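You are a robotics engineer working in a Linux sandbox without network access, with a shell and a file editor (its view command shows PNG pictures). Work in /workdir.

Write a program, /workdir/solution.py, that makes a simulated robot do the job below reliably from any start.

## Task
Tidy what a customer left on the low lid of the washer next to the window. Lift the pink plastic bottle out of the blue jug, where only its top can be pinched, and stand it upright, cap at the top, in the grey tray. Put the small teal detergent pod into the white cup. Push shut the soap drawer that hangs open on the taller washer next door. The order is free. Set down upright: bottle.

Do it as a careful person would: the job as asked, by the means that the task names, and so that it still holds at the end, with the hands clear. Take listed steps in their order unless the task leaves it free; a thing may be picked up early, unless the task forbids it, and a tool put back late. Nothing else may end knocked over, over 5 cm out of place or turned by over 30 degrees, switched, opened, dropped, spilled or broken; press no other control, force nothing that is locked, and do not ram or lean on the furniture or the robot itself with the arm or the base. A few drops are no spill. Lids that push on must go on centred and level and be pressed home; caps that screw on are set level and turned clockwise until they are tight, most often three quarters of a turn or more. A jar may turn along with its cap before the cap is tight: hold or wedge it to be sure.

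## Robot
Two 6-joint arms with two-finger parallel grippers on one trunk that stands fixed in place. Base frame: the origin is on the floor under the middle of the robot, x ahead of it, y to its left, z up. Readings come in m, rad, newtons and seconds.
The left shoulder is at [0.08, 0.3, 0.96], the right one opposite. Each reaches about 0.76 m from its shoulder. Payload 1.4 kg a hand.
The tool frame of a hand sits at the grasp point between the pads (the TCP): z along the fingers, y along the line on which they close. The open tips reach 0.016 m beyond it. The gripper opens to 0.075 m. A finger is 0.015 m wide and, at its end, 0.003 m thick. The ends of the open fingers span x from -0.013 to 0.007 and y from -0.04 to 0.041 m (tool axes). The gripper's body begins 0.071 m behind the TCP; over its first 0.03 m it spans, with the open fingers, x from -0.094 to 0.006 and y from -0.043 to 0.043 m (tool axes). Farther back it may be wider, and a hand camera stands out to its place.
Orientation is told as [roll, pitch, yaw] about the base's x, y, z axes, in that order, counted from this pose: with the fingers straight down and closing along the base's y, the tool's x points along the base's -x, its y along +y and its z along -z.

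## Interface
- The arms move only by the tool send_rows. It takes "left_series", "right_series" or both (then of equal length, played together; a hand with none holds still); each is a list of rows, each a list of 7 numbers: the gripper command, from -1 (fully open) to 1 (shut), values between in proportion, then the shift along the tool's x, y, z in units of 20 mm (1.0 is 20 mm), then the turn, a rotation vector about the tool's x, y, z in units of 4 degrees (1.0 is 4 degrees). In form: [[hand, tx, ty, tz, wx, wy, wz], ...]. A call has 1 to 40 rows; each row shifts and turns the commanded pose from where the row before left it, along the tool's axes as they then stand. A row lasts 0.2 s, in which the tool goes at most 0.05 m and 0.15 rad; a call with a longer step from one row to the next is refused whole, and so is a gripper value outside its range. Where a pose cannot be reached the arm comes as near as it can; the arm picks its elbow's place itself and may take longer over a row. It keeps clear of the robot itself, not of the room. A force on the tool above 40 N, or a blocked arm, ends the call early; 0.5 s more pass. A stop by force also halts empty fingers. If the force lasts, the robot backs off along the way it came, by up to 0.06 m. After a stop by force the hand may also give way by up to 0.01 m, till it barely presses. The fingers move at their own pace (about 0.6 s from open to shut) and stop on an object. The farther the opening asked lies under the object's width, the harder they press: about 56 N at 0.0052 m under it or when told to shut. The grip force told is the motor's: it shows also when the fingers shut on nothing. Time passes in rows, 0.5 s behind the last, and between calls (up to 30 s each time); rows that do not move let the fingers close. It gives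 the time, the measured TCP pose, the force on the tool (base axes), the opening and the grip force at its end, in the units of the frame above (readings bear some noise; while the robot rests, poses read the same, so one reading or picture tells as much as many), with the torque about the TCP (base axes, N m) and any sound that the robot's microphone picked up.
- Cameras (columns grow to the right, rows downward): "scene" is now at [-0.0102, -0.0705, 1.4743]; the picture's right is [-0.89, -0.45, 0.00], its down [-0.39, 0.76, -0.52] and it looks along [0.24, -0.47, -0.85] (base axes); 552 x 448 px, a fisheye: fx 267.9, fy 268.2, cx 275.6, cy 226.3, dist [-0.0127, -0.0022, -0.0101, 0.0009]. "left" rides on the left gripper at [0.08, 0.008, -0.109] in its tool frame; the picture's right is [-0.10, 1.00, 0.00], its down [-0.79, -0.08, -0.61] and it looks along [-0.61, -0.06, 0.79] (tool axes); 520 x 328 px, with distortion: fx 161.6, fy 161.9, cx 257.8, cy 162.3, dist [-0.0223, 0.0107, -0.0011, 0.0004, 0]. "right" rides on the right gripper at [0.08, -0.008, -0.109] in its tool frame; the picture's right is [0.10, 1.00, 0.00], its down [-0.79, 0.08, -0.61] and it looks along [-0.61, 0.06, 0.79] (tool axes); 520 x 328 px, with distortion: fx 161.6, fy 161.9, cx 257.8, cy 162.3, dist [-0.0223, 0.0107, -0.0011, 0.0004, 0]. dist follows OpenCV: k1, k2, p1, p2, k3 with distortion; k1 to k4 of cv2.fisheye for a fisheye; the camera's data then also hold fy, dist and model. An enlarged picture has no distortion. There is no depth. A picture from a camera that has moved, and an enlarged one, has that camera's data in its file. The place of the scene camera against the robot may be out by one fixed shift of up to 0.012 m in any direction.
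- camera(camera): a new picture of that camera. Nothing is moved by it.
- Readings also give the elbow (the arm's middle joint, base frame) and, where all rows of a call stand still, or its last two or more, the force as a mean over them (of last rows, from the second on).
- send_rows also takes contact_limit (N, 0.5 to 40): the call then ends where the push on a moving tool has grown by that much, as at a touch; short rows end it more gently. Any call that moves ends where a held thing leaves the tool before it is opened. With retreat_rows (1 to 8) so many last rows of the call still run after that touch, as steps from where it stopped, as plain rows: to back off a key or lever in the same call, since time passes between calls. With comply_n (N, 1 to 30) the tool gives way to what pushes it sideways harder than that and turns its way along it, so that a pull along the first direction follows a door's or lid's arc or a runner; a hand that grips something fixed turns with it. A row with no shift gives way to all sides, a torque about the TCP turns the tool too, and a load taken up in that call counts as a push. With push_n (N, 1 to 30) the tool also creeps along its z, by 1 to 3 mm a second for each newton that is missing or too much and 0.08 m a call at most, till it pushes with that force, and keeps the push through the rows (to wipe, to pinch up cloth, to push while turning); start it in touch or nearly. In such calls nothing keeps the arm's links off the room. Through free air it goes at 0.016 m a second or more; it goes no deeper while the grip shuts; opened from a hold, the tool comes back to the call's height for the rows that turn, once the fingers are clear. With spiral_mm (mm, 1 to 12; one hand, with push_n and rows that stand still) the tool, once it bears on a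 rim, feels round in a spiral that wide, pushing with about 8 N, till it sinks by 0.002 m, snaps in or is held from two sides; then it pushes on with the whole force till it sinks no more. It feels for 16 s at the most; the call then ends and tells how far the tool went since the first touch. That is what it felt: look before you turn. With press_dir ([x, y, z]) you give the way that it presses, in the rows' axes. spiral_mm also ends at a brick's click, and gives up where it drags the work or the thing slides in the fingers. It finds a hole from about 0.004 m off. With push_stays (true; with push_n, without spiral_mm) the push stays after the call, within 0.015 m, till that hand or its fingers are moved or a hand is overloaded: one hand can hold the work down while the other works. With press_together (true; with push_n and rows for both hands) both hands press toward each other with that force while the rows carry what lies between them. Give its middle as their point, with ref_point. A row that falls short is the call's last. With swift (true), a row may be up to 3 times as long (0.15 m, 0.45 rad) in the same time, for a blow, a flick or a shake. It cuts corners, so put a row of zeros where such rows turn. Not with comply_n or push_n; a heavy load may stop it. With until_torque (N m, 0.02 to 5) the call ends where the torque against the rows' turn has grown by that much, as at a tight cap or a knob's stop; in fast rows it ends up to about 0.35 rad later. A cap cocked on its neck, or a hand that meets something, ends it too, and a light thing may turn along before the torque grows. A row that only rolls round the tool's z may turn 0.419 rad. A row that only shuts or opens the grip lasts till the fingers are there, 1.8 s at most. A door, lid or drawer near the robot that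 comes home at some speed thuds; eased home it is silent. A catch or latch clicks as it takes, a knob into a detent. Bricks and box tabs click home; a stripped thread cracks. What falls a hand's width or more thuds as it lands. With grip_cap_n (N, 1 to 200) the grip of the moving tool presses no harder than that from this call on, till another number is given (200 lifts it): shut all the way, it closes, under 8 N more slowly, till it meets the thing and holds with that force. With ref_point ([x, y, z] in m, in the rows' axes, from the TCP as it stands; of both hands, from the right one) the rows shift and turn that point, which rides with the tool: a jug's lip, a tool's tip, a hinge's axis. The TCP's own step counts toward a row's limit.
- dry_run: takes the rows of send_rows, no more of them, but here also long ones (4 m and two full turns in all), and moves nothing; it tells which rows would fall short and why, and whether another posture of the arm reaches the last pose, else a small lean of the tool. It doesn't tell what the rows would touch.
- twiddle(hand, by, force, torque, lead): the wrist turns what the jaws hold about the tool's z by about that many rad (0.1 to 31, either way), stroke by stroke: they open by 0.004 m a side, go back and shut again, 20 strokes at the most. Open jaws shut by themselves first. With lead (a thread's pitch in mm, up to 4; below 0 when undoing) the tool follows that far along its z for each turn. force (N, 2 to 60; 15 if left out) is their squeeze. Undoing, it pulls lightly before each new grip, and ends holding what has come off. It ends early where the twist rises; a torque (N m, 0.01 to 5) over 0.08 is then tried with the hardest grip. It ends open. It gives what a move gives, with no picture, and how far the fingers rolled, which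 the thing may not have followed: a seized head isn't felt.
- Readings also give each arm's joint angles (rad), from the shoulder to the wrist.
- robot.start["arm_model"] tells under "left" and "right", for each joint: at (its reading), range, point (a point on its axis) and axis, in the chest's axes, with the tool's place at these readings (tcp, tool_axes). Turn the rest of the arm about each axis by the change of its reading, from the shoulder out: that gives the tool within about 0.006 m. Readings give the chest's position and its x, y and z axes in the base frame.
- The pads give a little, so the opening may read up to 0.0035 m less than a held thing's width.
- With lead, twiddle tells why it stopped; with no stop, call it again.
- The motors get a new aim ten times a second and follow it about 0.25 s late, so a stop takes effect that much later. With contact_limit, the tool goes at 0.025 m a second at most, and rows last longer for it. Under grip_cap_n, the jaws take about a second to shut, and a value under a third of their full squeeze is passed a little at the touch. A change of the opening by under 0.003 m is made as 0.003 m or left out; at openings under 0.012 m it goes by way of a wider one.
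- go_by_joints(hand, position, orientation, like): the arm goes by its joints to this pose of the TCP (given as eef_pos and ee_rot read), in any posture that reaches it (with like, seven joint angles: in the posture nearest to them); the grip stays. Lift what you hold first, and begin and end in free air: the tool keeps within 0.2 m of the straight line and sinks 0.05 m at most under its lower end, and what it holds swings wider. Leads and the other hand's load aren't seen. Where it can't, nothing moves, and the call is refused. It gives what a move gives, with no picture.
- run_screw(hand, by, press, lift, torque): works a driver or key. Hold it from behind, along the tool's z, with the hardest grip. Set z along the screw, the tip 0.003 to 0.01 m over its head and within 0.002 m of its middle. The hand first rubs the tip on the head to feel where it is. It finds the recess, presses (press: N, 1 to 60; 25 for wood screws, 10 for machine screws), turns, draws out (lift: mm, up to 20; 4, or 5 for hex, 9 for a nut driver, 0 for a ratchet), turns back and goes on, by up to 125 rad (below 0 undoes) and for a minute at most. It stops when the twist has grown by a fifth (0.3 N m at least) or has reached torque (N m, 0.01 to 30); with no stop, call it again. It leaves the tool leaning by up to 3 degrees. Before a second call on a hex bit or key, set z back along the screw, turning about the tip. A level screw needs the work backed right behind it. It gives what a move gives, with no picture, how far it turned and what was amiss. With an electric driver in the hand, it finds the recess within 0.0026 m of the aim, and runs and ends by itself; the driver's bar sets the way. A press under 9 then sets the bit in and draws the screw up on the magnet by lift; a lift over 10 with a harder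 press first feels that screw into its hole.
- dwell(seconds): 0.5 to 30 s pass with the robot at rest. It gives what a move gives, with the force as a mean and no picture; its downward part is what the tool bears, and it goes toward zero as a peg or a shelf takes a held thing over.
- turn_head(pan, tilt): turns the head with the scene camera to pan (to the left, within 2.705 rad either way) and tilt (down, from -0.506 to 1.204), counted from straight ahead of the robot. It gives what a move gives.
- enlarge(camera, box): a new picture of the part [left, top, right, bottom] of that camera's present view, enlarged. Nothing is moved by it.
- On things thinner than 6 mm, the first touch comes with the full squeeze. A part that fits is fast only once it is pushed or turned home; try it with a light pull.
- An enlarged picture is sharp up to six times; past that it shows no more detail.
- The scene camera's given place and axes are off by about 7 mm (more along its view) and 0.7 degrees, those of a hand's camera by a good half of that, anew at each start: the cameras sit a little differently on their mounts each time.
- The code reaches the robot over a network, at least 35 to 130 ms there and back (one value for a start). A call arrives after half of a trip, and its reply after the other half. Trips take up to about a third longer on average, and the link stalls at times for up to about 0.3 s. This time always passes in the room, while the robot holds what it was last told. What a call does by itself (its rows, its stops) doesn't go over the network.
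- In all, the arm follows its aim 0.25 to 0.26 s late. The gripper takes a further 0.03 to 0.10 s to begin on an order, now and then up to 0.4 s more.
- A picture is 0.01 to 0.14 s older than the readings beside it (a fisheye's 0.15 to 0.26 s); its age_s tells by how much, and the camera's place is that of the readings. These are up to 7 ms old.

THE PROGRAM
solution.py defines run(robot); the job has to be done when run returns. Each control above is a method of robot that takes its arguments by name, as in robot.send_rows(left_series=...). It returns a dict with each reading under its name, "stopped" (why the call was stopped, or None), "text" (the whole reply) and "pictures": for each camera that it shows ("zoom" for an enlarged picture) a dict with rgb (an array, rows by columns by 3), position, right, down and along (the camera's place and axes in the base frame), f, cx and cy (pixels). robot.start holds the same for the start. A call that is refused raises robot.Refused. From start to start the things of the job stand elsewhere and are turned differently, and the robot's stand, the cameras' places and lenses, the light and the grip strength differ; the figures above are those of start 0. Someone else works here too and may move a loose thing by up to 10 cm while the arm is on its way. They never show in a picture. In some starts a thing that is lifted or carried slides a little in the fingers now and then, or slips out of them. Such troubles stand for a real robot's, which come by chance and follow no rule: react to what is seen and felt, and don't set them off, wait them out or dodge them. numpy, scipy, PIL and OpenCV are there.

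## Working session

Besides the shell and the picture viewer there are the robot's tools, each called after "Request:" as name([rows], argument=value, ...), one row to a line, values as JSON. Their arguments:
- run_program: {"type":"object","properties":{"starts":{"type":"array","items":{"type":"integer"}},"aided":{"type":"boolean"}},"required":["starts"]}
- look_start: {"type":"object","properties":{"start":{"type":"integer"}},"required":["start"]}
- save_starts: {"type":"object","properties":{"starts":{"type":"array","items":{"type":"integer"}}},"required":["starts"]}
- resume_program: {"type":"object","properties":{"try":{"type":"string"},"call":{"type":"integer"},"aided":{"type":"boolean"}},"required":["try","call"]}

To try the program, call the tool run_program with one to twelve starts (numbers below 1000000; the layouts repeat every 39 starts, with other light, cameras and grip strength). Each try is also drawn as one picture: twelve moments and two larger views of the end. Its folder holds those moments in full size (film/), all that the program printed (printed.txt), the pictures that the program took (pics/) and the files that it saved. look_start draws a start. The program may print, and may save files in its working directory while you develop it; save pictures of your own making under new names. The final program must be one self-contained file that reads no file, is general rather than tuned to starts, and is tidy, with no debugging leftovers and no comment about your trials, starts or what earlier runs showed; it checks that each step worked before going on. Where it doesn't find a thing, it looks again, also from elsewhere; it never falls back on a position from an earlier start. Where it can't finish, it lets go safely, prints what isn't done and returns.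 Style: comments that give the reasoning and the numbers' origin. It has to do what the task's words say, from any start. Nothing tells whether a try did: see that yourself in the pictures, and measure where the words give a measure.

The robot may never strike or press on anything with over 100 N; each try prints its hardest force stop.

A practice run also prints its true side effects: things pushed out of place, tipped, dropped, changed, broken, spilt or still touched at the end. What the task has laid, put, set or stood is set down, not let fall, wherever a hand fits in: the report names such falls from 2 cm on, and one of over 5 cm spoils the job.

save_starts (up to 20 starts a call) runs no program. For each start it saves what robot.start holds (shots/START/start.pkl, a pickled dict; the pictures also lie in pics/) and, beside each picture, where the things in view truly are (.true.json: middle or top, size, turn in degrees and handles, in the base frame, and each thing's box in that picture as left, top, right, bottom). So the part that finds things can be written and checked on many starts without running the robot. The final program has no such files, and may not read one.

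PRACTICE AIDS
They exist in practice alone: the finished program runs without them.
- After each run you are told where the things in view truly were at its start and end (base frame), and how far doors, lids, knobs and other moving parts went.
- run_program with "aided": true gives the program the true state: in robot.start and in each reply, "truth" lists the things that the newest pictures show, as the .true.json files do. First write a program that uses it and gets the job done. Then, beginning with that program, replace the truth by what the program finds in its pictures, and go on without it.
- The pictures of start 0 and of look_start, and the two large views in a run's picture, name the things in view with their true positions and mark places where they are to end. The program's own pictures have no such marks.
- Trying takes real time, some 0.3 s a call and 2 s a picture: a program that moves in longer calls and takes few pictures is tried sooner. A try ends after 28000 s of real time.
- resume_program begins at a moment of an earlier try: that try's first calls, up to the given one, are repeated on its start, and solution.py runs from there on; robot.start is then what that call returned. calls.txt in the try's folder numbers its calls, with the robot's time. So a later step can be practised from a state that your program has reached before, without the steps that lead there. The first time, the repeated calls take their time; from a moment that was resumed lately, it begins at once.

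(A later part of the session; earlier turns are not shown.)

```bash
cd /workdir; ls; ls dev; cat dev/kin.py; cat dev/lib0.py; cat dev/truth.py
```

```text
dev
pics
runs
shots
solution.py
start0
__pycache__
ba.pkl
ba.py
dat.py
fing.py
kin.py
lib0.py
m.png
mont.py
pm.py
pose.pkl
reach.py
show.py
t1.py
t2.py
t3.py
t4.py
t5.py
t6.py
table.py
truth.py
vis0.py
import numpy as np
from scipy.spatial.transform import Rotation as Rot
DOWN=np.diag([-1.,1.,-1.])
def rot_of(rpy): return Rot.from_euler('xyz',rpy).as_matrix()@DOWN
def tool_rot(yaw,pitch,roll=0.):
    return Rot.from_euler('z',yaw).as_matrix()@Rot.from_euler('y',-pitch).as_matrix()@DOWN@Rot.from_euler('z',roll).as_matrix()
L1,L2,L3,L4,OFF,BEND=0.264,0.2522,0.074,0.1663,0.044,0.240
LIM=np.array([[-2.58,3.02],[-1.536,2.059],[0.035,3.054],[-1.536,1.536],[0.035,3.107],[-2.059,2.059]])
def ik(hand,p,R):
    s=1 if hand=='left' else -1
    w=np.asarray(p)-OFF*R[:,0]-L4*R[:,2]-[0.06,0.3*s,0.96]
    az=np.arctan2(w[1],w[0]); e=np.array([np.cos(az),np.sin(az),0]); n=np.array([-e[1],e[0],0])
    z=R[:,2]; side=np.arcsin(np.clip(z@n,-1,1)); a=np.arctan2(z@e,z[2])%(2*np.pi)
    r=w@e-0.02-L3*np.sin(a); h=w[2]-L3*np.cos(a); d=np.hypot(r,h)
    c=(d*d-L1*L1-L2*L2)/(2*L1*L2)
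    if c>1: return None,d
    el=np.arccos(max(c,-1)); q2=np.arctan2(r,h)-np.arctan2(L2*np.sin(el),L1+L2*np.cos(el)); q4=el+BEND
    q5=a-q2-q4
    x0=np.cos(a)*e-np.sin(a)*np.array([0,0,1.]); y0=np.cross(z,x0)
    roll=np.arctan2(R[:,0]@y0,R[:,0]@x0)
    return np.array([-s*az,q2,q4,q5,np.pi/2+s*side,-s*roll]),d
def fk(model,q7):
    R=np.eye(3); t=np.zeros(3); pts=[]
    for at,q,pt,ax in zip(model['at'],q7,model['point'],model['axis']):
        pts.append(R@pt+t)
        Rj=Rot.from_rotvec(np.array(ax)*(q-at)).as_matrix()
        t=t+R@(np.array(pt)-Rj@pt); R=R@Rj
    return R@model['tcp']+t+[0,0,0.96],R@np.array(model['tool_axes']).T,np.array(pts)+[0,0,.96]
if __name__=='__main__':
    import pickle
    d=pickle.load(open('/workdir/shots/0/start.pkl','rb'))
    rng=np.random.default_rng(0)
    for hand in('left','right'):
        for k in range(4):
            q=np.array([0,.5,0,1.5,.5,1.57,0])+rng.uniform(-.6,.6,7); q[2]=0
            p,R,_=fk(d['arm_model'][hand],q)
            print(hand,np.round(q[[0,1,3,4,5,6]],3),np.round(ik(hand,p,R)[0],3))
import sys; sys.path.insert(0,'/workdir/dev')
from kin import *
import pickle
np.set_printoptions(precision=4,suppress=True,linewidth=200)
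class Arm:
    def __init__(s,robot,hand):
        s.r=robot; s.h=hand; s.last=robot.start
        s.p=np.array(robot.start[hand+'_eef_pos']); s.R=rot_of(robot.start[hand+'_ee_rot']); s.g=-1.
    def rows(s,p,R,step=0.03,turn=0.12):
        p=np.array(p,float); rv=Rot.from_matrix(s.R.T@R).as_rotvec()
        n=max(1,int(np.ceil(max(np.linalg.norm(p-s.p)/step,np.linalg.norm(rv)/turn))))
        rows=[]; d=(p-s.p)/n
        for k in range(n):
            rows.append([s.g,*(s.R.T@d/0.02),*(np.degrees(rv/n)/4)])
            s.R=s.R@Rot.from_rotvec(rv/n).as_matrix()
        s.p=p
        return [[float(x) for x in r] for r in rows]
    def send(s,rows,**k):
        for i in range(0,len(rows),40):
            r=s.r.send_rows(**{s.h+'_series':rows[i:i+40]},**k); s.last=r
            if r['stopped']: break
        return r
    def go(s,p,R=None,step=0.03,**k):
        return s.send(s.rows(p,s.R if R is None else R,step),**k)
    def grip(s,g,**k):
        s.g=g; return s.send([[g,0,0,0,0,0,0]]*2,**k)
    def meas(s): return np.array(s.last[s.h+'_eef_pos']),rot_of(s.last[s.h+'_ee_rot'])
    def rep(s):
        r=s.last; p,R=s.meas()
        print(s.h,'t',r['time'],'cmd',s.p,'err',p-s.p,'rot',np.degrees(Rot.from_matrix(R@s.R.T).as_rotvec()).round(1),'F',r[s.h+'_force'],'w',r[s.h+'_grip_width'],r[s.h+'_finger_force'],r['stopped'])
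def proj(pic,P):
    P=np.atleast_2d(P)-pic['position']; x,y,z=P@pic['right'],P@pic['down'],P@pic['along']
    m=pic.get('model'); d=pic.get('dist')
    if m=='fisheye':
        r=np.hypot(x,y); t=np.arctan2(r,z); td=t*(1+d[0]*t**2+d[1]*t**4+d[2]*t**6+d[3]*t**8); a,b=x/r*td,y/r*td
    else:
        a,b=x/z,y/z
        if m=='radial':
            r2=a*a+b*b; k=1+d[0]*r2+d[1]*r2**2+d[4]*r2**3
            a,b=a*k+2*d[2]*a*b+d[3]*(r2+2*a*a),b*k+d[2]*(r2+2*b*b)+2*d[3]*a*b
    return np.c_[pic['cx']+pic['f']*a,pic['cy']+pic.get('fy',pic['f'])*b]
def tr(robot):
    from truth import SH
    return {SH.get(t['name'],t['name']):t for t in robot.get('truth',[])}
import json,pickle,glob,numpy as np
SH={'opened softener bottle':'bottle','counter catch tray':'tray','detergent pod':'pod','dosing cup':'cup','washer 3 soap drawer':'drawer','wringer drip jug':'jug','lid':'cap','washer 4 door':'door'}
def truth(s):
    T={}
    for c in ('scene','left','right'):
        for t in json.load(open(f'/workdir/shots/{s}/pics/000_{c}.true.json'))['things']: T[SH.get(t['name'],t['name'])]=t
    return T
def wframe(T):
    # origin: washer 4 door centre on the floor; u into the washer, v to the left
    yaw=None
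    if 'door' in T and 'drawer' in T:
        d=np.array(T['door']['centre'][:2]); r=np.array(T['drawer']['centre'][:2])
        a=np.array(T['drawer']['axis'][:2]); yaw=np.arctan2(-a[1],-a[0])
        return d,yaw
    return None
if __name__=='__main__':
  for s in range(39):
    T=truth(s); w=wframe(T)
    if w is None: continue
    o,yaw=w; R=np.array([[np.cos(yaw),np.sin(yaw)],[-np.sin(yaw),np.cos(yaw)]])
    f=lambda p:np.round(R@(np.array(p[:2])-o),3)
    print(s,np.round(np.degrees(yaw)),'base',f([0,0]),*[f'{n} {f(T[n]["centre"])}' for n in('bottle','tray','pod','cup') if n in T],'h',f(T['drawer']['handles'][0]),T['drawer']['handles'][0][2], 'ty',np.round(T['tray']['yaw']-np.degrees(yaw)), 'jy',np.round(T['bottle']['yaw']-np.degrees(yaw)))
    if s in(0,2,3):
        for n in T:
            if 'centre' in T[n]: print('    ',n,f(T[n]['centre']),T[n]['centre'][2])
def frame(T):
    """washer frame from door centre and drawer: returns R (washer->base), origin"""
    a=np.array(T['drawer']['axis'][:2]); h=np.array(T['drawer']['handles'][0][:2])
    op=T['drawer']['now']; hm=np.array([-0.032-op,0.4194])
    if 'door' in T:
        o=np.array(T['door']['centre'][:2]); d=h-o
        yaw=np.arctan2(d[1],d[0])-np.arctan2(hm[1],hm[0])
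    else:
        yaw=np.arctan2(-a[1],-a[0]); o=h-np.array([[np.cos(yaw),-np.sin(yaw)],[np.sin(yaw),np.cos(yaw)]])@hm
    c,s=np.cos(yaw),np.sin(yaw)
    return np.array([[c,-s,0],[s,c,0],[0,0,1]]),np.r_[o,0]
```

```bash
cd /workdir; cat dev/vis0.py; cat dev/dat.py; cat dev/fing.py; cat dev/pm.py; cat solution.py
```

```text
import numpy as np, cv2
from scipy.spatial.transform import Rotation as Rot
X,Y,Z=np.eye(3)
def unit(v): return v/np.maximum(np.linalg.norm(v,axis=-1,keepdims=True),1e-9)
class View:
    def __init__(s,pic):
        s.img=pic['rgb'].astype(np.float32); s.pos=np.array(pic['position'],float)
        s.axes=Rot.from_matrix(np.column_stack([pic[k] for k in('right','down','along')])).as_matrix()
        s.f=np.array([pic['f'],pic.get('fy',pic['f'])]); s.c=np.array([pic['cx'],pic['cy']]); s.model=pic.get('model'); s.dist=pic.get('dist'); s.mask=None
    def moved(s,x):
        import copy; v=copy.copy(s); v.pos=s.pos+x[:3]; v.axes=Rot.from_rotvec(x[3:6]).as_matrix()@s.axes; return v
    def project(s,P):
        Q=(P-s.pos)@s.axes; z=Q[...,2:]; xy=Q[...,:2]; d=s.dist
        if s.model=='fisheye':
            r=np.linalg.norm(xy,axis=-1,keepdims=True)+1e-9; t=np.arctan2(r,z); t2=np.minimum(t,1.3)**2
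            ab=xy/r*t*(1+t2*(d[0]+t2*(d[1]+t2*(d[2]+t2*d[3]))))
        else:
            ab=xy/np.maximum(z,1e-3)
            if s.model:
                r2=np.minimum((ab**2).sum(-1,keepdims=True),5); p=np.array([d[3],d[2]])
                ab=ab*(1+r2*(d[0]+r2*(d[1]+r2*d[4]))+2*(ab@p)[...,None])+r2*p
        return s.c+s.f*ab
    def sample(s,uv,img=None):
        img=s.img if img is None else img
        sh=uv.shape[:-1]; m=np.clip(uv,-1e4,1e4).reshape(-1,2).astype(np.float32); n=len(m); pad=-n%1000
        m=np.pad(m,((0,pad),(0,0))).reshape(-1,1000,2)
        o=cv2.remap(img,m,None,cv2.INTER_LINEAR,borderMode=cv2.BORDER_REPLICATE)
        return o.reshape(n+pad,-1)[:n].reshape(*sh,-1)
    def inside(s,uv,m=2):
        h,w=s.img.shape[:2]; ok=(uv[...,0]>m)&(uv[...,0]<w-1-m)&(uv[...,1]>m)&(uv[...,1]<h-1-m)
        if s.mask is not None: ok&=s.sample(uv,s.mask)[...,0]<0.5
        return ok
# edges: rows of [point(3), tangent(3), outward(3), contrast(3)]
def pack(P,T,O,C): return np.concatenate(np.broadcast_arrays(P,T,O,np.array(C,float)),-1)
def line(a,b,out,C,n):
    t=((np.arange(n)+.5)/n)[:,None]; a=np.array(a,float); b=np.array(b,float)
    return pack(a+t*(b-a),unit(b-a),np.array(out,float),C)
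def arc(c,r,a0,a1,C,n,e1=X,e2=Y):
    t=(a0+(np.arange(n)+.5)/n*(a1-a0))[:,None]; o=np.cos(t)*e1+np.sin(t)*e2
    return pack(c+r*o,np.cos(t)*e2-np.sin(t)*e1,o,C)
def flanks(c,r0,z0,r1,z1,eye,C,n):
    d=eye-c; az=np.arctan2(d[1],d[0]); k=(r1-r0)/(z1-z0)
    h=np.arccos(np.clip((r0+k*(d[2]-z0))/np.hypot(d[0],d[1]),-1,1)); E=[]
    for a in(az-h,az+h):
        o=np.array([np.cos(a),np.sin(a),0]); E.append(line(c+r0*o+z0*Z,c+r1*o+z1*Z,o,C,n))
    return np.vstack(E)
def normals(v,E):
    uv=v.project(E[...,:3]); t=unit(v.project(E[...,:3]+1e-3*E[...,3:6])-uv); n=t[...,::-1]*[1,-1]
    o=v.project(E[...,:3]+1e-3*E[...,6:9])-uv
    return uv,n*np.sign((n*o).sum(-1,keepdims=True))
def response(a,b,C):
    d=(b-a)/(0.5*(a+b).mean(-1,keepdims=True)+25); m=np.linalg.norm(d,axis=-1)
    cn=np.linalg.norm(C,axis=-1); s=(d*C).sum(-1)/np.maximum(cn,1e-9)
    return np.where(cn>0,s*np.abs(s)/(m+1e-6),m)
def match(v,E,R):
    uv,n=normals(v,E); offs=np.arange(-R-1.5,R+1.6,0.5); t=n[:,::-1]*[1,-1]
    p=sum(v.sample(uv[:,None]+offs[None,:,None]*n[:,None]+k*t[:,None]) for k in(-1,0,1))/3
    r=response(p[:,:-4],p[:,4:],E[:,None,9:]); o=offs[2:-2]
    peak=(r[:,1:-1]>=r[:,:-2])&(r[:,1:-1]>=r[:,2:])
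    i=np.argmax(np.where(peak,np.tanh(r[:,1:-1]/0.4),-1)*(1-0.4*(o[1:-1]/R)**2),1)+1; k=np.arange(len(E))
    a,b,c=r[k,i-1],r[k,i],r[k,i+1]; d=o[i]+0.25*(a-c)/np.minimum(a-2*b+c,-1e-6)
    w=np.clip((b-0.02)/0.12,0,1)*peak[k,i-1]*v.inside(uv)
    return uv+np.clip(d,-R-1,R+1)[:,None]*n,n,w
def score(v,E,gap,img):
    uv,n=normals(v,E)
    r=response(v.sample(uv-gap*n,img),v.sample(uv+gap*n,img),E[...,9:])
    return (np.tanh(np.maximum(r,0)/0.3)*v.inside(uv)).mean(-1)
def fit(scene,x0,sigma,radii,xs=None):
    """scene(x) -> list of (view, edges)"""
    x0=np.array(x0,float); x=x0.copy() if xs is None else np.array(xs,float); sigma=np.array(sigma,float)
    for R in radii:
        M=[match(v,E,R) for v,E in scene(x)]; tg,n,w0=(np.concatenate(k) for k in zip(*M))
        res=lambda x:((np.concatenate([v.project(E[:,:3]) for v,E in scene(x)])-tg)*n).sum(1)
        r0=res(x); J=np.column_stack([(res(x+1e-5*e)-r0)/1e-5 for e in np.eye(len(x))]); dx=np.zeros(len(x))
        for sc in np.geomspace(R,max(0.6,R/4),6):
            r=r0+J@dx; w=w0/(1+(r/sc)**2)**2
            H=J.T@(J*w[:,None])+np.diag(sigma**-2.); dx-=np.linalg.solve(H,J.T@(w*r)+(x+dx-x0)/sigma**2)
        x+=dx
    r=r0+J@dx
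    return x,w0*(abs(r)<1.0),np.sqrt(np.diag(np.linalg.inv(H))),r
TEAL,WHITE,GREY,BLACK,YELLOW,BLUE,PINK=map(np.array,([60,135,130],[210,208,205],[150,152,165],[20,15,15],[200,185,90],[35,65,150],[215,190,210]))
G0=dict(pu=0.2925,slope=0.162,pl=0.301,pr=-0.040,pb=0.946,pt=1.078,w1=1.040,w2=1.051,wa=0.152,wb=0.130,dl=0.061,dr=-0.004,db=1.003,dt=1.035,
 su=0.002,sl=-0.058,sr=-0.157,sb=0.947,st=1.072,lv=-0.108,lz=1.048,lr=0.018,yu=0.005,yl=0.14,yr=-0.14,yb=0.826,yt=0.846,ku=0.005,
 jr0=0.040,jr1=0.047,cr0=0.0235,cr1=0.030,capr=0.018,br0=0.031,br1=0.0175,
 cl=-0.18,cr=-0.286,ct=1.104,cu=0.002,trx=0.075,try_=0.095,tbx=0.072,tby=0.092)
def washer(G):
    def P(v,z,du=0): return np.array([G['pu']+du+G['slope']*(z-0.964),v,z])
    up=unit(np.array([G['slope'],0,1])); g=lambda *k:[G[i] for i in k]
    pl,pr,pb,pt,w1,w2,wa,wb=g('pl','pr','pb','pt','w1','w2','wa','wb')
    def box(f,l,r,b,t,C,nh,nv,up=up): return [line(f(l,b),f(r,b),-up,C,nh),line(f(l,t),f(r,t),up,C,nh),line(f(l,b),f(l,t),Y,C,nv),line(f(r,b),f(r,t),-Y,C,nv)]
    E=[line(P(pl,pb),P(pr,pb),-up,GREY-TEAL,24),line(P(pl,pb),P(pl,w1),Y,GREY-TEAL,10),line(P(pr,pb),P(pr,w2),-Y,GREY-TEAL,10),
       line(P(pl,w1),P(wa,w1),up,WHITE-TEAL,12),line(P(wa,w1),P(wb,w2),up,WHITE-TEAL,3),line(P(wb,w2),P(pr,w2),up,WHITE-TEAL,14),
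       line(P(pl,pt),P(pr,pt),up,GREY-WHITE,24),line(P(pl,w1),P(pl,pt),Y,GREY-WHITE,3),line(P(pr,w2),P(pr,pt),-Y,GREY-WHITE,3)]
    E+=box(P,*g('dl','dr','db','dt'),TEAL-BLACK,6,4)
    S=lambda v,z:P(v,z,G['su'])
    E+=box(S,*g('sl','sr','sb','st'),GREY-WHITE,8,10)
    E.append(arc(S(G['lv'],G['lz']),G['lr'],0,2*np.pi,WHITE-TEAL,10,Y,up))
    for v,z in [(0.2751-.0338*i,0.964) for i in range(4)]+[(0.2751-.0338*i,0.996) for i in range(3)]:
        pass
    E=np.vstack(E); E3=E.copy(); E3[:,:3]+=[-0.2902,0.5492,-0.037]
    Yl=np.vstack(box(lambda v,z:np.array([G['yu'],v,z]),*g('yl','yr','yb','yt'),GREY-YELLOW,16,2,Z)); Y3=Yl.copy(); Y3[:,1]+=0.69
    return np.vstack([E,E3,Yl,Y3])
def near(c,eye): return np.arctan2(eye[1]-c[1],eye[0]-c[0])
def jug(G,c,eye):
    a=near(c,eye); return np.vstack([flanks(c,G['jr0'],0,G['jr1'],0.13,eye,GREY-BLUE,12),arc(c,G['jr0'],a-1.2,a+1.2,GREY-BLUE,12)])
def bottle(G,c,eye):
    a=near(c,eye); top=eye[2]>c[2]+0.205; b=a+np.pi*top
    E=arc(c+0.205*Z,G['capr'],b-1.1,b+1.1,[0,0,0],8); E[:,6:9]=Z
    return np.vstack([flanks(c,G['br0'],0.140,G['br1'],0.172,eye,[0,0,0],8),flanks(c,G['capr'],0.185,G['capr'],0.203,eye,[0,0,0],5),E])
def cup(G,c,eye):
    a=near(c,eye); return np.vstack([flanks(c,G['cr0'],0,G['cr1'],0.085,eye,[0,0,0],10),arc(c,G['cr0'],a-1.2,a+1.2,[0,0,0],8),arc(c+0.085*Z,G['cr1'],a+np.pi-1.3,a+np.pi+1.3,[0,0,0],12)])
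def tray(G,c,yaw,eye):
    e=[np.array([np.cos(yaw),np.sin(yaw),0]),np.array([-np.sin(yaw),np.cos(yaw),0])]; h=[G['trx'],G['try_']]; b=[G['tbx'],G['tby']]; E=[]
    for i in(0,1):
        for s in(-1,1):
            o=s*e[i]; l=(h[1-i]-0.014)*e[1-i]; E.append(line(c+o*h[i]+0.06*Z-l,c+o*h[i]+0.06*Z+l,o,[0,0,0],12))
            L=line(c+o*b[i]-l,c+o*b[i]+l,o,[0,0,0],8)
            if (eye-c)@o>h[i]+0.05: E.append(L)
    return np.vstack(E)
def hidden(E,eye,c,r,z0,z1):
    d=E[:,:3]-eye; t=np.clip(((c-eye)[:2]*d[:,:2]).sum(1)/(d[:,:2]**2).sum(1),0,1); q=eye+t[:,None]*d
    slack=r*abs(d[:,2])/np.hypot(d[:,0],d[:,1])
    return (np.linalg.norm(q[:,:2]-c[:2],axis=1)<r)&(q[:,2]<z1+slack)&(t<1)
def draw(v,E,ok,sc=1):
    im=cv2.resize(v.img[:,:,::-1].astype(np.uint8),None,fx=sc,fy=sc,interpolation=cv2.INTER_CUBIC)
    for p,o in zip(v.project(E[:,:3]),ok):
        if np.all(abs(p)<2000): cv2.circle(im,tuple(int(round(8*(sc*(k+.5)-.5))) for k in p),10,(0,255,0) if o>0.3 else (0,0,255),-1,cv2.LINE_AA,3)
    return im
import pickle,sys,cv2,glob,numpy as np
from lib0 import proj
from truth import frame
from mont import mont
def load(pat='/workdir/runs/005_start*/out.pkl'):
    D={}
    for f in sorted(glob.glob(pat)):
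        s=int(f.split('start')[-1].split('/')[0]); out=pickle.load(open(f,'rb')); T=out[-1]['T']
        Rw,o=frame(T); D[s]=dict(T=T,Rw=Rw,o=o,pics={},rd={})
        for e in out:
            p=dict(e['pic']); p['position']=Rw.T@(p['position']-o)
            for k in('right','down','along'): p[k]=Rw.T@p[k]
            D[s]['pics'][e['tag']]=p; D[s]['rd'][e['tag']]=e['last']
        D[s]['W']={n:Rw.T@(np.array(t['centre'])-o) for n,t in T.items()}
    return D
def rect(pic,O,ex,ey,xr,yr,res,grid=0.05):
    xs=np.arange(xr[0],xr[1],res*np.sign(xr[1]-xr[0])); ys=np.arange(yr[0],yr[1],res*np.sign(yr[1]-yr[0]))
    X,Y=np.meshgrid(xs,ys); P=np.array(O)+X[...,None]*np.array(ex)+Y[...,None]*np.array(ey)
    uv=proj(pic,P.reshape(-1,3)).reshape(*X.shape,2).astype(np.float32)
    im=cv2.remap(pic['rgb'][:,:,::-1].copy(),uv[...,0],uv[...,1],cv2.INTER_CUBIC)
    if grid:
        for g in np.arange(-2,2,grid):
            i=np.argmin(abs(xs-g))
            if abs(xs[i]-g)<res: cv2.line(im,(i,0),(i,8),(0,0,255),1); cv2.putText(im,'%.2f'%g,(i-15,20),0,.35,(0,0,255),1)
            i=np.argmin(abs(ys-g))
            if abs(ys[i]-g)<res: cv2.line(im,(0,i),(8,i),(0,0,255),1); cv2.putText(im,'%.2f'%g,(10,i+4),0,.35,(0,0,255),1)
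    return im
from dat import *
from vis0 import *
from kin import rot_of
def toolview(pic,rd,h):
    R=rot_of(rd[h+'_ee_rot']); t=np.array(rd[h+'_eef_pos']); p=dict(pic); p['position']=R.T@(p['position']-t)
    for k in('right','down','along'): p[k]=R.T@p[k]
    return View(p)
V=[]
for s in range(39):
    d=pickle.load(open(f'../shots/{s}/start.pkl','rb'))
    for h in('left','right'): V.append(dict(vs=[toolview(d['pictures'][h],d,h)],w=d[h+'_grip_width'],h=h,s=s,x=np.zeros(6)))
for f in sorted(glob.glob('../runs/005_start*/out.pkl')):
    out=pickle.load(open(f,'rb')); s=int(f.split('start')[-1].split('/')[0])
    for e in out:
        if '_' in e['tag']:
            h=e['tag'].split('_')[1]; [v for v in V if v['s']==s and v['h']==h][0]['vs'].append(toolview(e['pic'],e['last'][h],h))

o=pickle.load(open('../runs/006_start33/out.pkl','rb')); vz=toolview(*o['g-1'],'right')
def bp(px,ax,val):
    d=vz.axes@np.r_[(np.array(px)-vz.c)/vz.f,1]; return (vz.pos+d*(val-vz.pos[ax])/d[ax]).round(4)
0 and print([bp(p,1,-.0375) for p in [(183,72),(181,100),(174,150),(166,205)]],[bp(p,1,.0375) for p in [(324,85),(322,120),(323,180),(324,250)]])
0 and print([bp(p,0,.007) for p in [(178,68),(160,90),(130,122),(95,157),(60,190),(38,210)]],[bp(p,0,.007) for p in [(331,81),(350,106),(380,138),(420,178),(455,212)]])
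ZS=np.array([0.015,0.004,-0.01,-0.025,-0.045]); XS=np.array([0.002,-0.008,-0.02,-0.032,-0.046]);
g=np.array([0.015,0.006,-0.009,-0.024,-0.044, 0.002,0.0035,0.006,0.010,0.017, 0.016]); g0=g.copy()
C=[1,1,1]
def model(g,w):
    E=[]
    for s in(-1,1):
        for i in range(4):
            E.append(line([XS[i],s*w/2,g[i]],[XS[i+1],s*w/2,g[i+1]],-s*Y,C,2+i))
            E.append(line([.007,s*(w/2+g[5+i]),ZS[i]],[.007,s*(w/2+g[6+i]),ZS[i+1]],s*Y,C,2+i))
    return np.vstack(E)
import itertools
def coarse():
  for gr in V:
    v=gr['vs'][0]; E=model(g,gr['w']); c=np.array(list(itertools.product(np.arange(-.008,.0081,.001),np.arange(-.008,.0081,.001),np.arange(-.012,.0121,.003))))@v.axes.T
    EE=np.repeat(E[None],len(c),0); EE[:,:,:3]-=c[:,None]; gr['x']=np.r_[c[np.argmax(score(v,EE,1.2,v.img)-0.02*(c**2).sum(1)/.004**2)],0,0,0]
for it,R in enumerate((3,3,2,2,2,2,2,2,2)):
    if it in(0,3): coarse()
    n=len(g)+6*len(V); H=np.zeros((n,n)); b=np.zeros(n); rs=[]
    for i,gr in enumerate(V):
        E=model(g,gr['w']); dE=[model(g+1e-5*e,gr['w'])[:,:3] for e in np.eye(len(g))]; gr['ok']=[]
        for v in gr['vs']:
            vm=v.moved(gr['x']); k=v.f[0]/161; tg,nn,w=match(vm,E,R*k); f=lambda vv,P:((vv.project(P)-tg)*nn).sum(1)
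            r=f(vm,E[:,:3]); J=np.column_stack([(f(vm,P)-r)/1e-5 for P in dE]+[(f(v.moved(gr['x']+1e-5*e),E[:,:3])-r)/1e-5 for e in np.eye(6)])
            gr['ok'].append(w*(abs(r)<1)); w=w/(1+(r/(R*k/2.5))**2)**2*4; idx=np.r_[np.arange(len(g)),len(g)+6*i+np.arange(6)]
            H[np.ix_(idx,idx)]+=J.T@(J*w[:,None]); b[idx]+=J.T@(w*r); rs+=list(r[w>0.01])
    x=np.r_[g-g0,np.concatenate([gr['x'] for gr in V])]; sig=np.r_[[.02]*len(g),([.002]*3+[.002]*3)*len(V)]
    dx=-np.linalg.solve(H+np.diag(sig**-2.),b+x/sig**2); g=g+dx[:len(g)]
    for i,gr in enumerate(V): gr['x']=gr['x']+dx[len(g)+6*i:][:6]
print(np.median(np.abs(rs)),g.round(4))
xs=np.array([gr['x'] for gr in V]); print('mean',xs[::2].mean(0).round(4),xs[1::2].mean(0).round(4),'sd',xs.std(0).round(4),'max',abs(xs).max(0).round(4))
print(np.sort([int(gr['ok'][0].sum()) for gr in V]))
ims=[draw(gr['vs'][0].moved(gr['x']),model(g,gr['w']),gr['ok'][0],2)[240:520,240:800] for gr in V[20:26]]
cv2.imwrite('m.png',mont(ims,3))
import sys,cv2,glob
from mont import mont
# pm.py cols scale files...
cols=int(sys.argv[1]); sc=float(sys.argv[2]); ims=[]
for f in sys.argv[3:]:
    im=cv2.imread(f); im=cv2.resize(im,None,fx=sc,fy=sc,interpolation=cv2.INTER_AREA if sc<1 else cv2.INTER_CUBIC)
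    cv2.putText(im,f.split('/')[-1][:-4],(3,14),0,0.45,(0,255,255),1); ims.append(im)
cv2.imwrite('/workdir/dev/m.png',mont(ims,cols))
import sys; sys.path.insert(0,'/workdir/dev')
from lib0 import *
def run(robot):
    A={h:Arm(robot,h) for h in('left','right')}; out={}
    R=A['right']; L=A['left']
    L.go([0.28,0.3,1.0],tool_rot(0,0.7)); R.go([0.28,-0.3,1.0],tool_rot(0,0.7))
    R.go([0.40,-0.2,1.12],tool_rot(0.3,0.6))
    for g in(-1,0,1):
        R.grip(g); R.grip(g); r=robot.enlarge(camera='right',box=[110,100,410,290]); out['g%d'%g]=(r['pictures']['zoom'],R.last)
    R.grip(-1)
    robot.turn_head(pan=-0.1,tilt=0.85)
    for tag,p,rot in(('side',[0.36,0.05,1.17],tool_rot(1.45,1.57,0.8)),('top',[0.36,0.05,1.17],tool_rot(1.45,1.57,-0.75))):
        R.go([0.38,-0.05,1.17],tool_rot(0.9,1.4)); R.go(p,rot); R.grip(-1)
        pic=robot.camera(camera='scene')['pictures']['scene']; c=proj(pic,R.p-0.09*R.R[:,2]-0.01*R.R[:,0])[0]; w=90
        r=robot.enlarge(camera='scene',box=[int(c[0]-w),int(c[1]-w),int(c[0]+w),int(c[1]+w)]); out[tag]=(r['pictures']['zoom'],R.last)
    pickle.dump(out,open('out.pkl','wb'))
```

```bash
cd /workdir; cat dev/reach.py; cat dev/mont.py; cd dev; python truth.py; ls ../runs/*; cat t6.py
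```

```text
from kin import *
from truth import *
def minpitch(hand,p,dmax=0.510):
    s=1 if hand=='left' else -1
    yaw=np.arctan2(p[1]-0.3*s,p[0]-0.06)
    for ph in range(0,130):
        q,d=ik(hand,p,tool_rot(yaw,np.radians(ph)))
        if q is not None and d<dmax and np.all(q>LIM[:,0]+.03) and np.all(q<LIM[:,1]-.03): return ph
for s in range(39):
    T=truth(s); g=lambda n,z:np.r_[T[n]['centre'][:2],z]
    print(s,*[f"{h[0]}: grasp {minpitch(h,g('bottle',1.095))} lift {minpitch(h,g('bottle',1.245))} tray {minpitch(h,g('tray',1.1))} trayup {minpitch(h,g('tray',1.18))}|" for h in('right','left')],'pod',minpitch('right',g('pod',.915)) if 'pod' in T else '-',minpitch('left',g('pod',.915)) if 'pod' in T else '-','cup',minpitch('right',g('cup',1.01)))
import pickle,numpy as np,cv2,sys
def mont(ims,cols):
    h=max(i.shape[0] for i in ims);w=max(i.shape[1] for i in ims)
    rows=(len(ims)+cols-1)//cols
    M=np.zeros((rows*h,cols*w,3),np.uint8)
    for k,i in enumerate(ims):
        M[k//cols*h:k//cols*h+i.shape[0],k%cols*w:k%cols*w+i.shape[1]]=i
    return M
if __name__=='__main__':
    ims=[]
    for s in map(int,sys.argv[1:]):
        d=pickle.load(open(f'shots/{s}/start.pkl','rb'))
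        im=d['pictures']['scene']['rgb'][:,:,::-1].copy()
        cv2.putText(im,str(s),(5,25),0,0.8,(0,255,255),2)
        ims.append(im)
    cv2.imwrite('dev/m.png',mont(ims,3))
0 -39.0 base [-0.583  0.201] bottle [ 0.123 -0.063] tray [0.083 0.147] pod [ 0.12  -0.213] cup [ 0.076 -0.306] h [-0.131  0.42 ] 0.81 ty -41.0 jy -90.0
     bottle [ 0.123 -0.063] 1.008
     tray [0.083 0.147] 0.935
     pod [ 0.12  -0.213] 0.914
     cup [ 0.076 -0.306] 0.948
     drawer [-0.05  0.42] 0.794
     washer 3 stop key [0.    0.548] 0.934
     jug [ 0.123 -0.063] 0.97
     washer 4 quick key [0.289 0.207] 0.964
     washer 4 gentle key [0.29  0.241] 0.964
     washer 4 rinse key [0.289 0.173] 0.964
     door [0. 0.] 0.572
     washer 3 start key [0.001 0.598] 0.934
     washer 4 cold key [0.294 0.207] 0.996
     washer 4 warm key [0.295 0.241] 0.996
     washer 4 hot key [0.295 0.275] 0.996
     cap [ 0.123 -0.063] 1.099
1 -41.0 base [-0.597  0.145] bottle [ 0.124 -0.024] tray [0.153 0.171] cup [ 0.049 -0.193] h [-0.131  0.419] 0.81 ty -115.0 jy -90.0
2 3.0 base [-0.556  0.145] bottle [ 0.123 -0.033] tray [0.08  0.208] pod [ 0.117 -0.18 ] cup [ 0.028 -0.281] h [-0.13  0.42] 0.81 ty -80.0 jy -90.0
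     bottle [ 0.123 -0.033] 1.008
     tray [0.08  0.208] 0.935
     pod [ 0.117 -0.18 ] 0.914
     cup [ 0.028 -0.281] 0.948
     drawer [-0.049  0.42 ] 0.794
     washer 3 stop key [0.003 0.547] 0.934
     washer 3 start key [0.003 0.597] 0.934
     washer 4 soap drawer [ 0.049 -0.271] 0.794
     jug [ 0.123 -0.033] 0.97
     cap [ 0.123 -0.033] 1.099
     door [0. 0.] 0.572
     washer 3 door [0.003 0.69 ] 0.572
3 -7.0 base [-0.593  0.153] bottle [ 0.123 -0.027] tray [0.071 0.2  ] pod [ 0.112 -0.148] cup [ 0.159 -0.26 ] h [-0.132  0.419] 0.81 ty -85.0 jy -90.0
     bottle [ 0.123 -0.027] 1.008
     tray [0.071 0.2  ] 0.935
     pod [ 0.112 -0.148] 0.914
     cup [ 0.159 -0.26 ] 0.948
     drawer [-0.051  0.42 ] 0.794
     washer 3 stop key [0.    0.548] 0.934
     washer 3 start key [0.    0.597] 0.934
     washer 4 soap drawer [ 0.049 -0.27 ] 0.794
     jug [ 0.123 -0.027] 0.97
     washer 3 rinse key [-0.001  0.722] 0.927
     washer 3 quick key [-0.001  0.756] 0.927
     washer 3 cold key [0.004 0.757] 0.959
     cap [ 0.123 -0.027] 1.099
     door [0. 0.] 0.572
     washer 3 gentle key [-0.001  0.791] 0.927
     washer 3 warm key [0.004 0.79 ] 0.959
4 -1.0 base [-0.564  0.143] bottle [ 0.123 -0.07 ] tray [0.161 0.129] pod [ 0.137 -0.18 ] cup [ 0.02  -0.158] h [-0.133  0.418] 0.81 ty 145.0 jy -90.0
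5 -0.0 base [-0.56   0.175] bottle [0.16  0.082] tray [0.138 0.244] pod [0.067 0.097] cup [ 0.112 -0.106] h [-0.132  0.419] 0.81 ty -100.0 jy -90.0
6 -2.0 base [-0.548  0.144] bottle [0.124 0.017] tray [0.11 0.23] pod [0.025 0.062] cup [ 0.1  -0.16] h [-0.13  0.42] 0.81 ty -90.0 jy -90.0
7 3.0 base [-0.548  0.183] bottle [0.188 0.082] tray [0.15  0.262] pod [0.063 0.116] cup [ 0.172 -0.044] h [-0.131  0.42 ] 0.81 ty -96.0 jy -90.0
8 -6.0 base [-0.588  0.205] bottle [0.122 0.048] tray [0.071 0.245] pod [ 0.141 -0.102] cup [ 0.028 -0.128] h [-0.134  0.419] 0.81 ty -93.0 jy -90.0
9 -2.0 base [-0.587  0.151] bottle [0.123 0.049] tray [0.084 0.242] pod [ 0.033 -0.066] cup [ 0.181 -0.19 ] h [-0.133  0.419] 0.81 ty -112.0 jy -90.0
10 -3.0 base [-0.56   0.197] bottle [0.123 0.011] tray [0.168 0.202] pod [ 0.028 -0.062] cup [ 0.161 -0.221] h [-0.13  0.42] 0.81 ty 183.0 jy -91.0
11 4.0 base [-0.554  0.181] bottle [ 0.123 -0.011] tray [0.163 0.192] pod [ 0.146 -0.123] cup [ 0.132 -0.202] h [-0.132  0.42 ] 0.81 ty 19.0 jy -90.0
12 -1.0 base [-0.551  0.121] bottle [0.124 0.019] tray [0.189 0.239] pod [ 0.142 -0.079] cup [ 0.06  -0.301] h [-0.132  0.419] 0.81 ty 175.0 jy -90.0
13 -0.0 base [-0.564  0.138] bottle [0.123 0.022] tray [0.14  0.217] pod [ 0.036 -0.051] cup [ 0.129 -0.256] h [-0.132  0.419] 0.81 ty -23.0 jy -90.0
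14 1.0 base [-0.549  0.154] bottle [ 0.123 -0.061] tray [0.182 0.211] cup [ 0.033 -0.237] h [-0.134  0.419] 0.81 ty 173.0 jy -90.0
15 -0.0 base [-0.541  0.148] bottle [ 0.123 -0.016] tray [0.092 0.238] pod [ 0.056 -0.125] cup [ 0.119 -0.291] h [-0.133  0.418] 0.81 ty 64.0 jy -90.0
17 4.0 base [-0.575  0.209] bottle [ 0.123 -0.086] tray [0.123 0.118] pod [ 0.064 -0.175] cup [ 0.068 -0.286] h [-0.133  0.419] 0.81 ty -40.0 jy -90.0
18 2.0 base [-0.59  0.15] bottle [ 0.124 -0.039] tray [0.159 0.202] pod [ 0.018 -0.162] cup [ 0.118 -0.207] h [-0.133  0.42 ] 0.81 ty 25.0 jy -90.0
19 2.0 base [-0.561  0.159] bottle [0.124 0.111] tray [0.098 0.257] pod [0.03  0.117] cup [ 0.11  -0.016] h [-0.13  0.42] 0.81 ty -85.0 jy -90.0
20 5.0 base [-0.543  0.141] bottle [0.124 0.037] tray [0.081 0.2  ] pod [ 0.013 -0.068] cup [ 0.148 -0.094] h [-0.133  0.419] 0.81 ty -77.0 jy -90.0
21 4.0 base [-0.573  0.146] bottle [ 0.123 -0.033] tray [0.131 0.223] pod [ 0.098 -0.12 ] cup [ 0.041 -0.239] h [-0.133  0.419] 0.81 ty 28.0 jy -90.0
22 1.0 base [-0.631  0.112] bottle [ 0.123 -0.089] tray [0.108 0.081] pod [ 0.012 -0.24 ] cup [ 0.141 -0.274] h [-0.133  0.419] 0.81 ty -99.0 jy -90.0
23 -38.0 base [-0.588  0.148] bottle [ 0.124 -0.114] tray [0.108 0.132] pod [ 0.077 -0.2  ] cup [ 0.094 -0.276] h [-0.133  0.419] 0.81 ty 140.0 jy -90.0
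24 -42.0 base [-0.595  0.116] bottle [0.123 0.016] tray [0.085 0.215] pod [ 0.039 -0.043] cup [ 0.123 -0.204] h [-0.132  0.419] 0.81 ty 212.0 jy -90.0
25 -4.0 base [-0.576  0.127] bottle [ 0.123 -0.004] tray [0.106 0.205] pod [ 0.034 -0.065] cup [ 0.129 -0.116] h [-0.134  0.419] 0.81 ty 109.0 jy -90.0
26 6.0 base [-0.558  0.149] bottle [ 0.124 -0.079] tray [0.163 0.114] pod [ 0.011 -0.107] cup [ 0.1   -0.276] h [-0.133  0.418] 0.81 ty -38.0 jy -90.0
27 -6.0 base [-0.567  0.174] bottle [ 0.123 -0.084] tray [0.067 0.165] pod [ 0.028 -0.201] cup [ 0.093 -0.301] h [-0.133  0.42 ] 0.81 ty -156.0 jy -90.0
28 -5.0 base [-0.594  0.175] bottle [0.123 0.001] tray [0.146 0.18 ] pod [ 0.089 -0.11 ] cup [ 0.175 -0.17 ] h [-0.133  0.419] 0.81 ty 118.0 jy -90.0
30 -5.0 base [-0.554  0.186] bottle [ 0.123 -0.075] tray [0.083 0.168] cup [ 0.055 -0.185] h [-0.133  0.419] 0.81 ty -67.0 jy -89.0
31 -1.0 base [-0.605  0.139] bottle [0.122 0.027] tray [0.137 0.235] cup [ 0.128 -0.225] h [-0.13   0.419] 0.81 ty 173.0 jy -90.0
32 -0.0 base [-0.616  0.195] bottle [ 0.123 -0.014] tray [0.131 0.159] pod [ 0.018 -0.175] cup [ 0.127 -0.149] h [-0.133  0.419] 0.81 ty 9.0 jy -90.0
33 6.0 base [-0.573  0.155] bottle [0.183 0.083] tray [0.148 0.253] pod [0.03  0.019] cup [ 0.057 -0.143] h [-0.133  0.419] 0.81 ty 104.0 jy -90.0
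34 -7.0 base [-0.54   0.142] bottle [0.122 0.012] tray [0.081 0.236] pod [0.036 0.021] cup [ 0.099 -0.194] h [-0.133  0.419] 0.81 ty 4.0 jy -90.0
35 6.0 base [-0.549  0.176] bottle [ 0.123 -0.032] tray [0.163 0.205] pod [ 0.142 -0.119] cup [ 0.111 -0.239] h [-0.132  0.419] 0.81 ty 7.0 jy -90.0
36 3.0 base [-0.584  0.164] bottle [ 0.124 -0.051] tray [0.097 0.175] pod [ 0.051 -0.157] cup [ 0.093 -0.292] h [-0.132  0.419] 0.81 ty -46.0 jy -89.0
37 -3.0 base [-0.524  0.137] bottle [0.123 0.041] tray [0.103 0.217] pod [ 0.134 -0.061] cup [ 0.157 -0.142] h [-0.133  0.419] 0.81 ty -16.0 jy -90.0
38 -5.0 base [-0.562  0.15 ] bottle [ 0.124 -0.014] tray [0.113 0.226] pod [ 0.087 -0.137] cup [ 0.17  -0.159] h [-0.131  0.42 ] 0.81 ty -26.0 jy -90.0
../runs/002_start1:
pics

../runs/004_start11:
calls.txt
film
film.png
out.pkl
pics
printed.txt
solution.py

../runs/005_start0:
calls.txt
film
film.png
out.pkl
pics
printed.txt
solution.py

../runs/005_start11:
calls.txt
film
film.png
out.pkl
pics
printed.txt
solution.py

../runs/005_start33:
calls.txt
film
film.png
out.pkl
pics
printed.txt
solution.py

../runs/005_start4:
calls.txt
film
film.png
out.pkl
pics
printed.txt
solution.py

../runs/006_start33:
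calls.txt
film
film.png
out.pkl
pics
printed.txt
solution.py
from dat import *
from vis0 import *
from truth import truth
rows={k:[] for k in('lid','cup','tray','pod','jug','pink','teal','yellow')}; ims=[]
for s in range(39):
    d=pickle.load(open(f'../shots/{s}/start.pkl','rb')); v=View(d['pictures']['scene']); T=truth(s); Rw,o=frame(T)
    S={t['name']:t for t in json.load(open(f'../shots/{s}/pics/000_scene.true.json'))['things']} if (json:=__import__('json')) else 0
    W=lambda P:np.array(P)@Rw.T+o
    g=np.array([[u,w,.905] for u in np.arange(.02,.26,.02) for w in np.arange(-.3,.3,.02)]); lid=np.percentile(v.sample(v.project(W(g))),65,axis=0); rows['lid'].append(lid)
    for n,k in(('dosing cup','cup'),('counter catch tray','tray'),('detergent pod','pod'),('wringer drip jug','jug'),('opened softener bottle','pink')):
        if n in S and 'box' in S[n]:
            b=S[n]['box']; c=np.array([(b[0]+b[2])/2,(b[1]+b[3])/2]); h=np.array([b[2]-b[0],b[3]-b[1]])/5
            if k=='tray': c[1]-=h[1]*.5
            if k=='cup' and (b[2]-b[0]<15 or b[3]-b[1]<26): continue
            px=v.img[int(c[1]-h[1]):int(c[1]+h[1])+1,int(c[0]-h[0]):int(c[0]+h[0])+1].reshape(-1,3); rows[k].append(np.median(px,0)/lid)
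    rows['teal'].append(np.median(v.sample(v.project(W([[.297,w,z] for w in np.arange(.07,.15,.01) for z in(.98,.99,1.0)]))),0)/lid)
    uv=v.project(W([[0,w,z] for w in np.arange(-.1,.1,.005) for z in np.arange(.8,.88,.004)])); px=v.sample(uv); rows['yellow'].append(np.median(px[np.argsort(px[:,2]/px[:,0])[:60]],0)/lid)
np.set_printoptions(precision=2,suppress=True,linewidth=200)
for k,r in rows.items():
    r=np.array(r); L=r.mean(1); print(k,len(r),'L',np.percentile(L,[0,10,50,90,100]),'R/G',np.percentile(r[:,0]/r[:,1],[0,10,50,90,100]),'B/G',np.percentile(r[:,2]/r[:,1],[0,10,50,90,100]))
```

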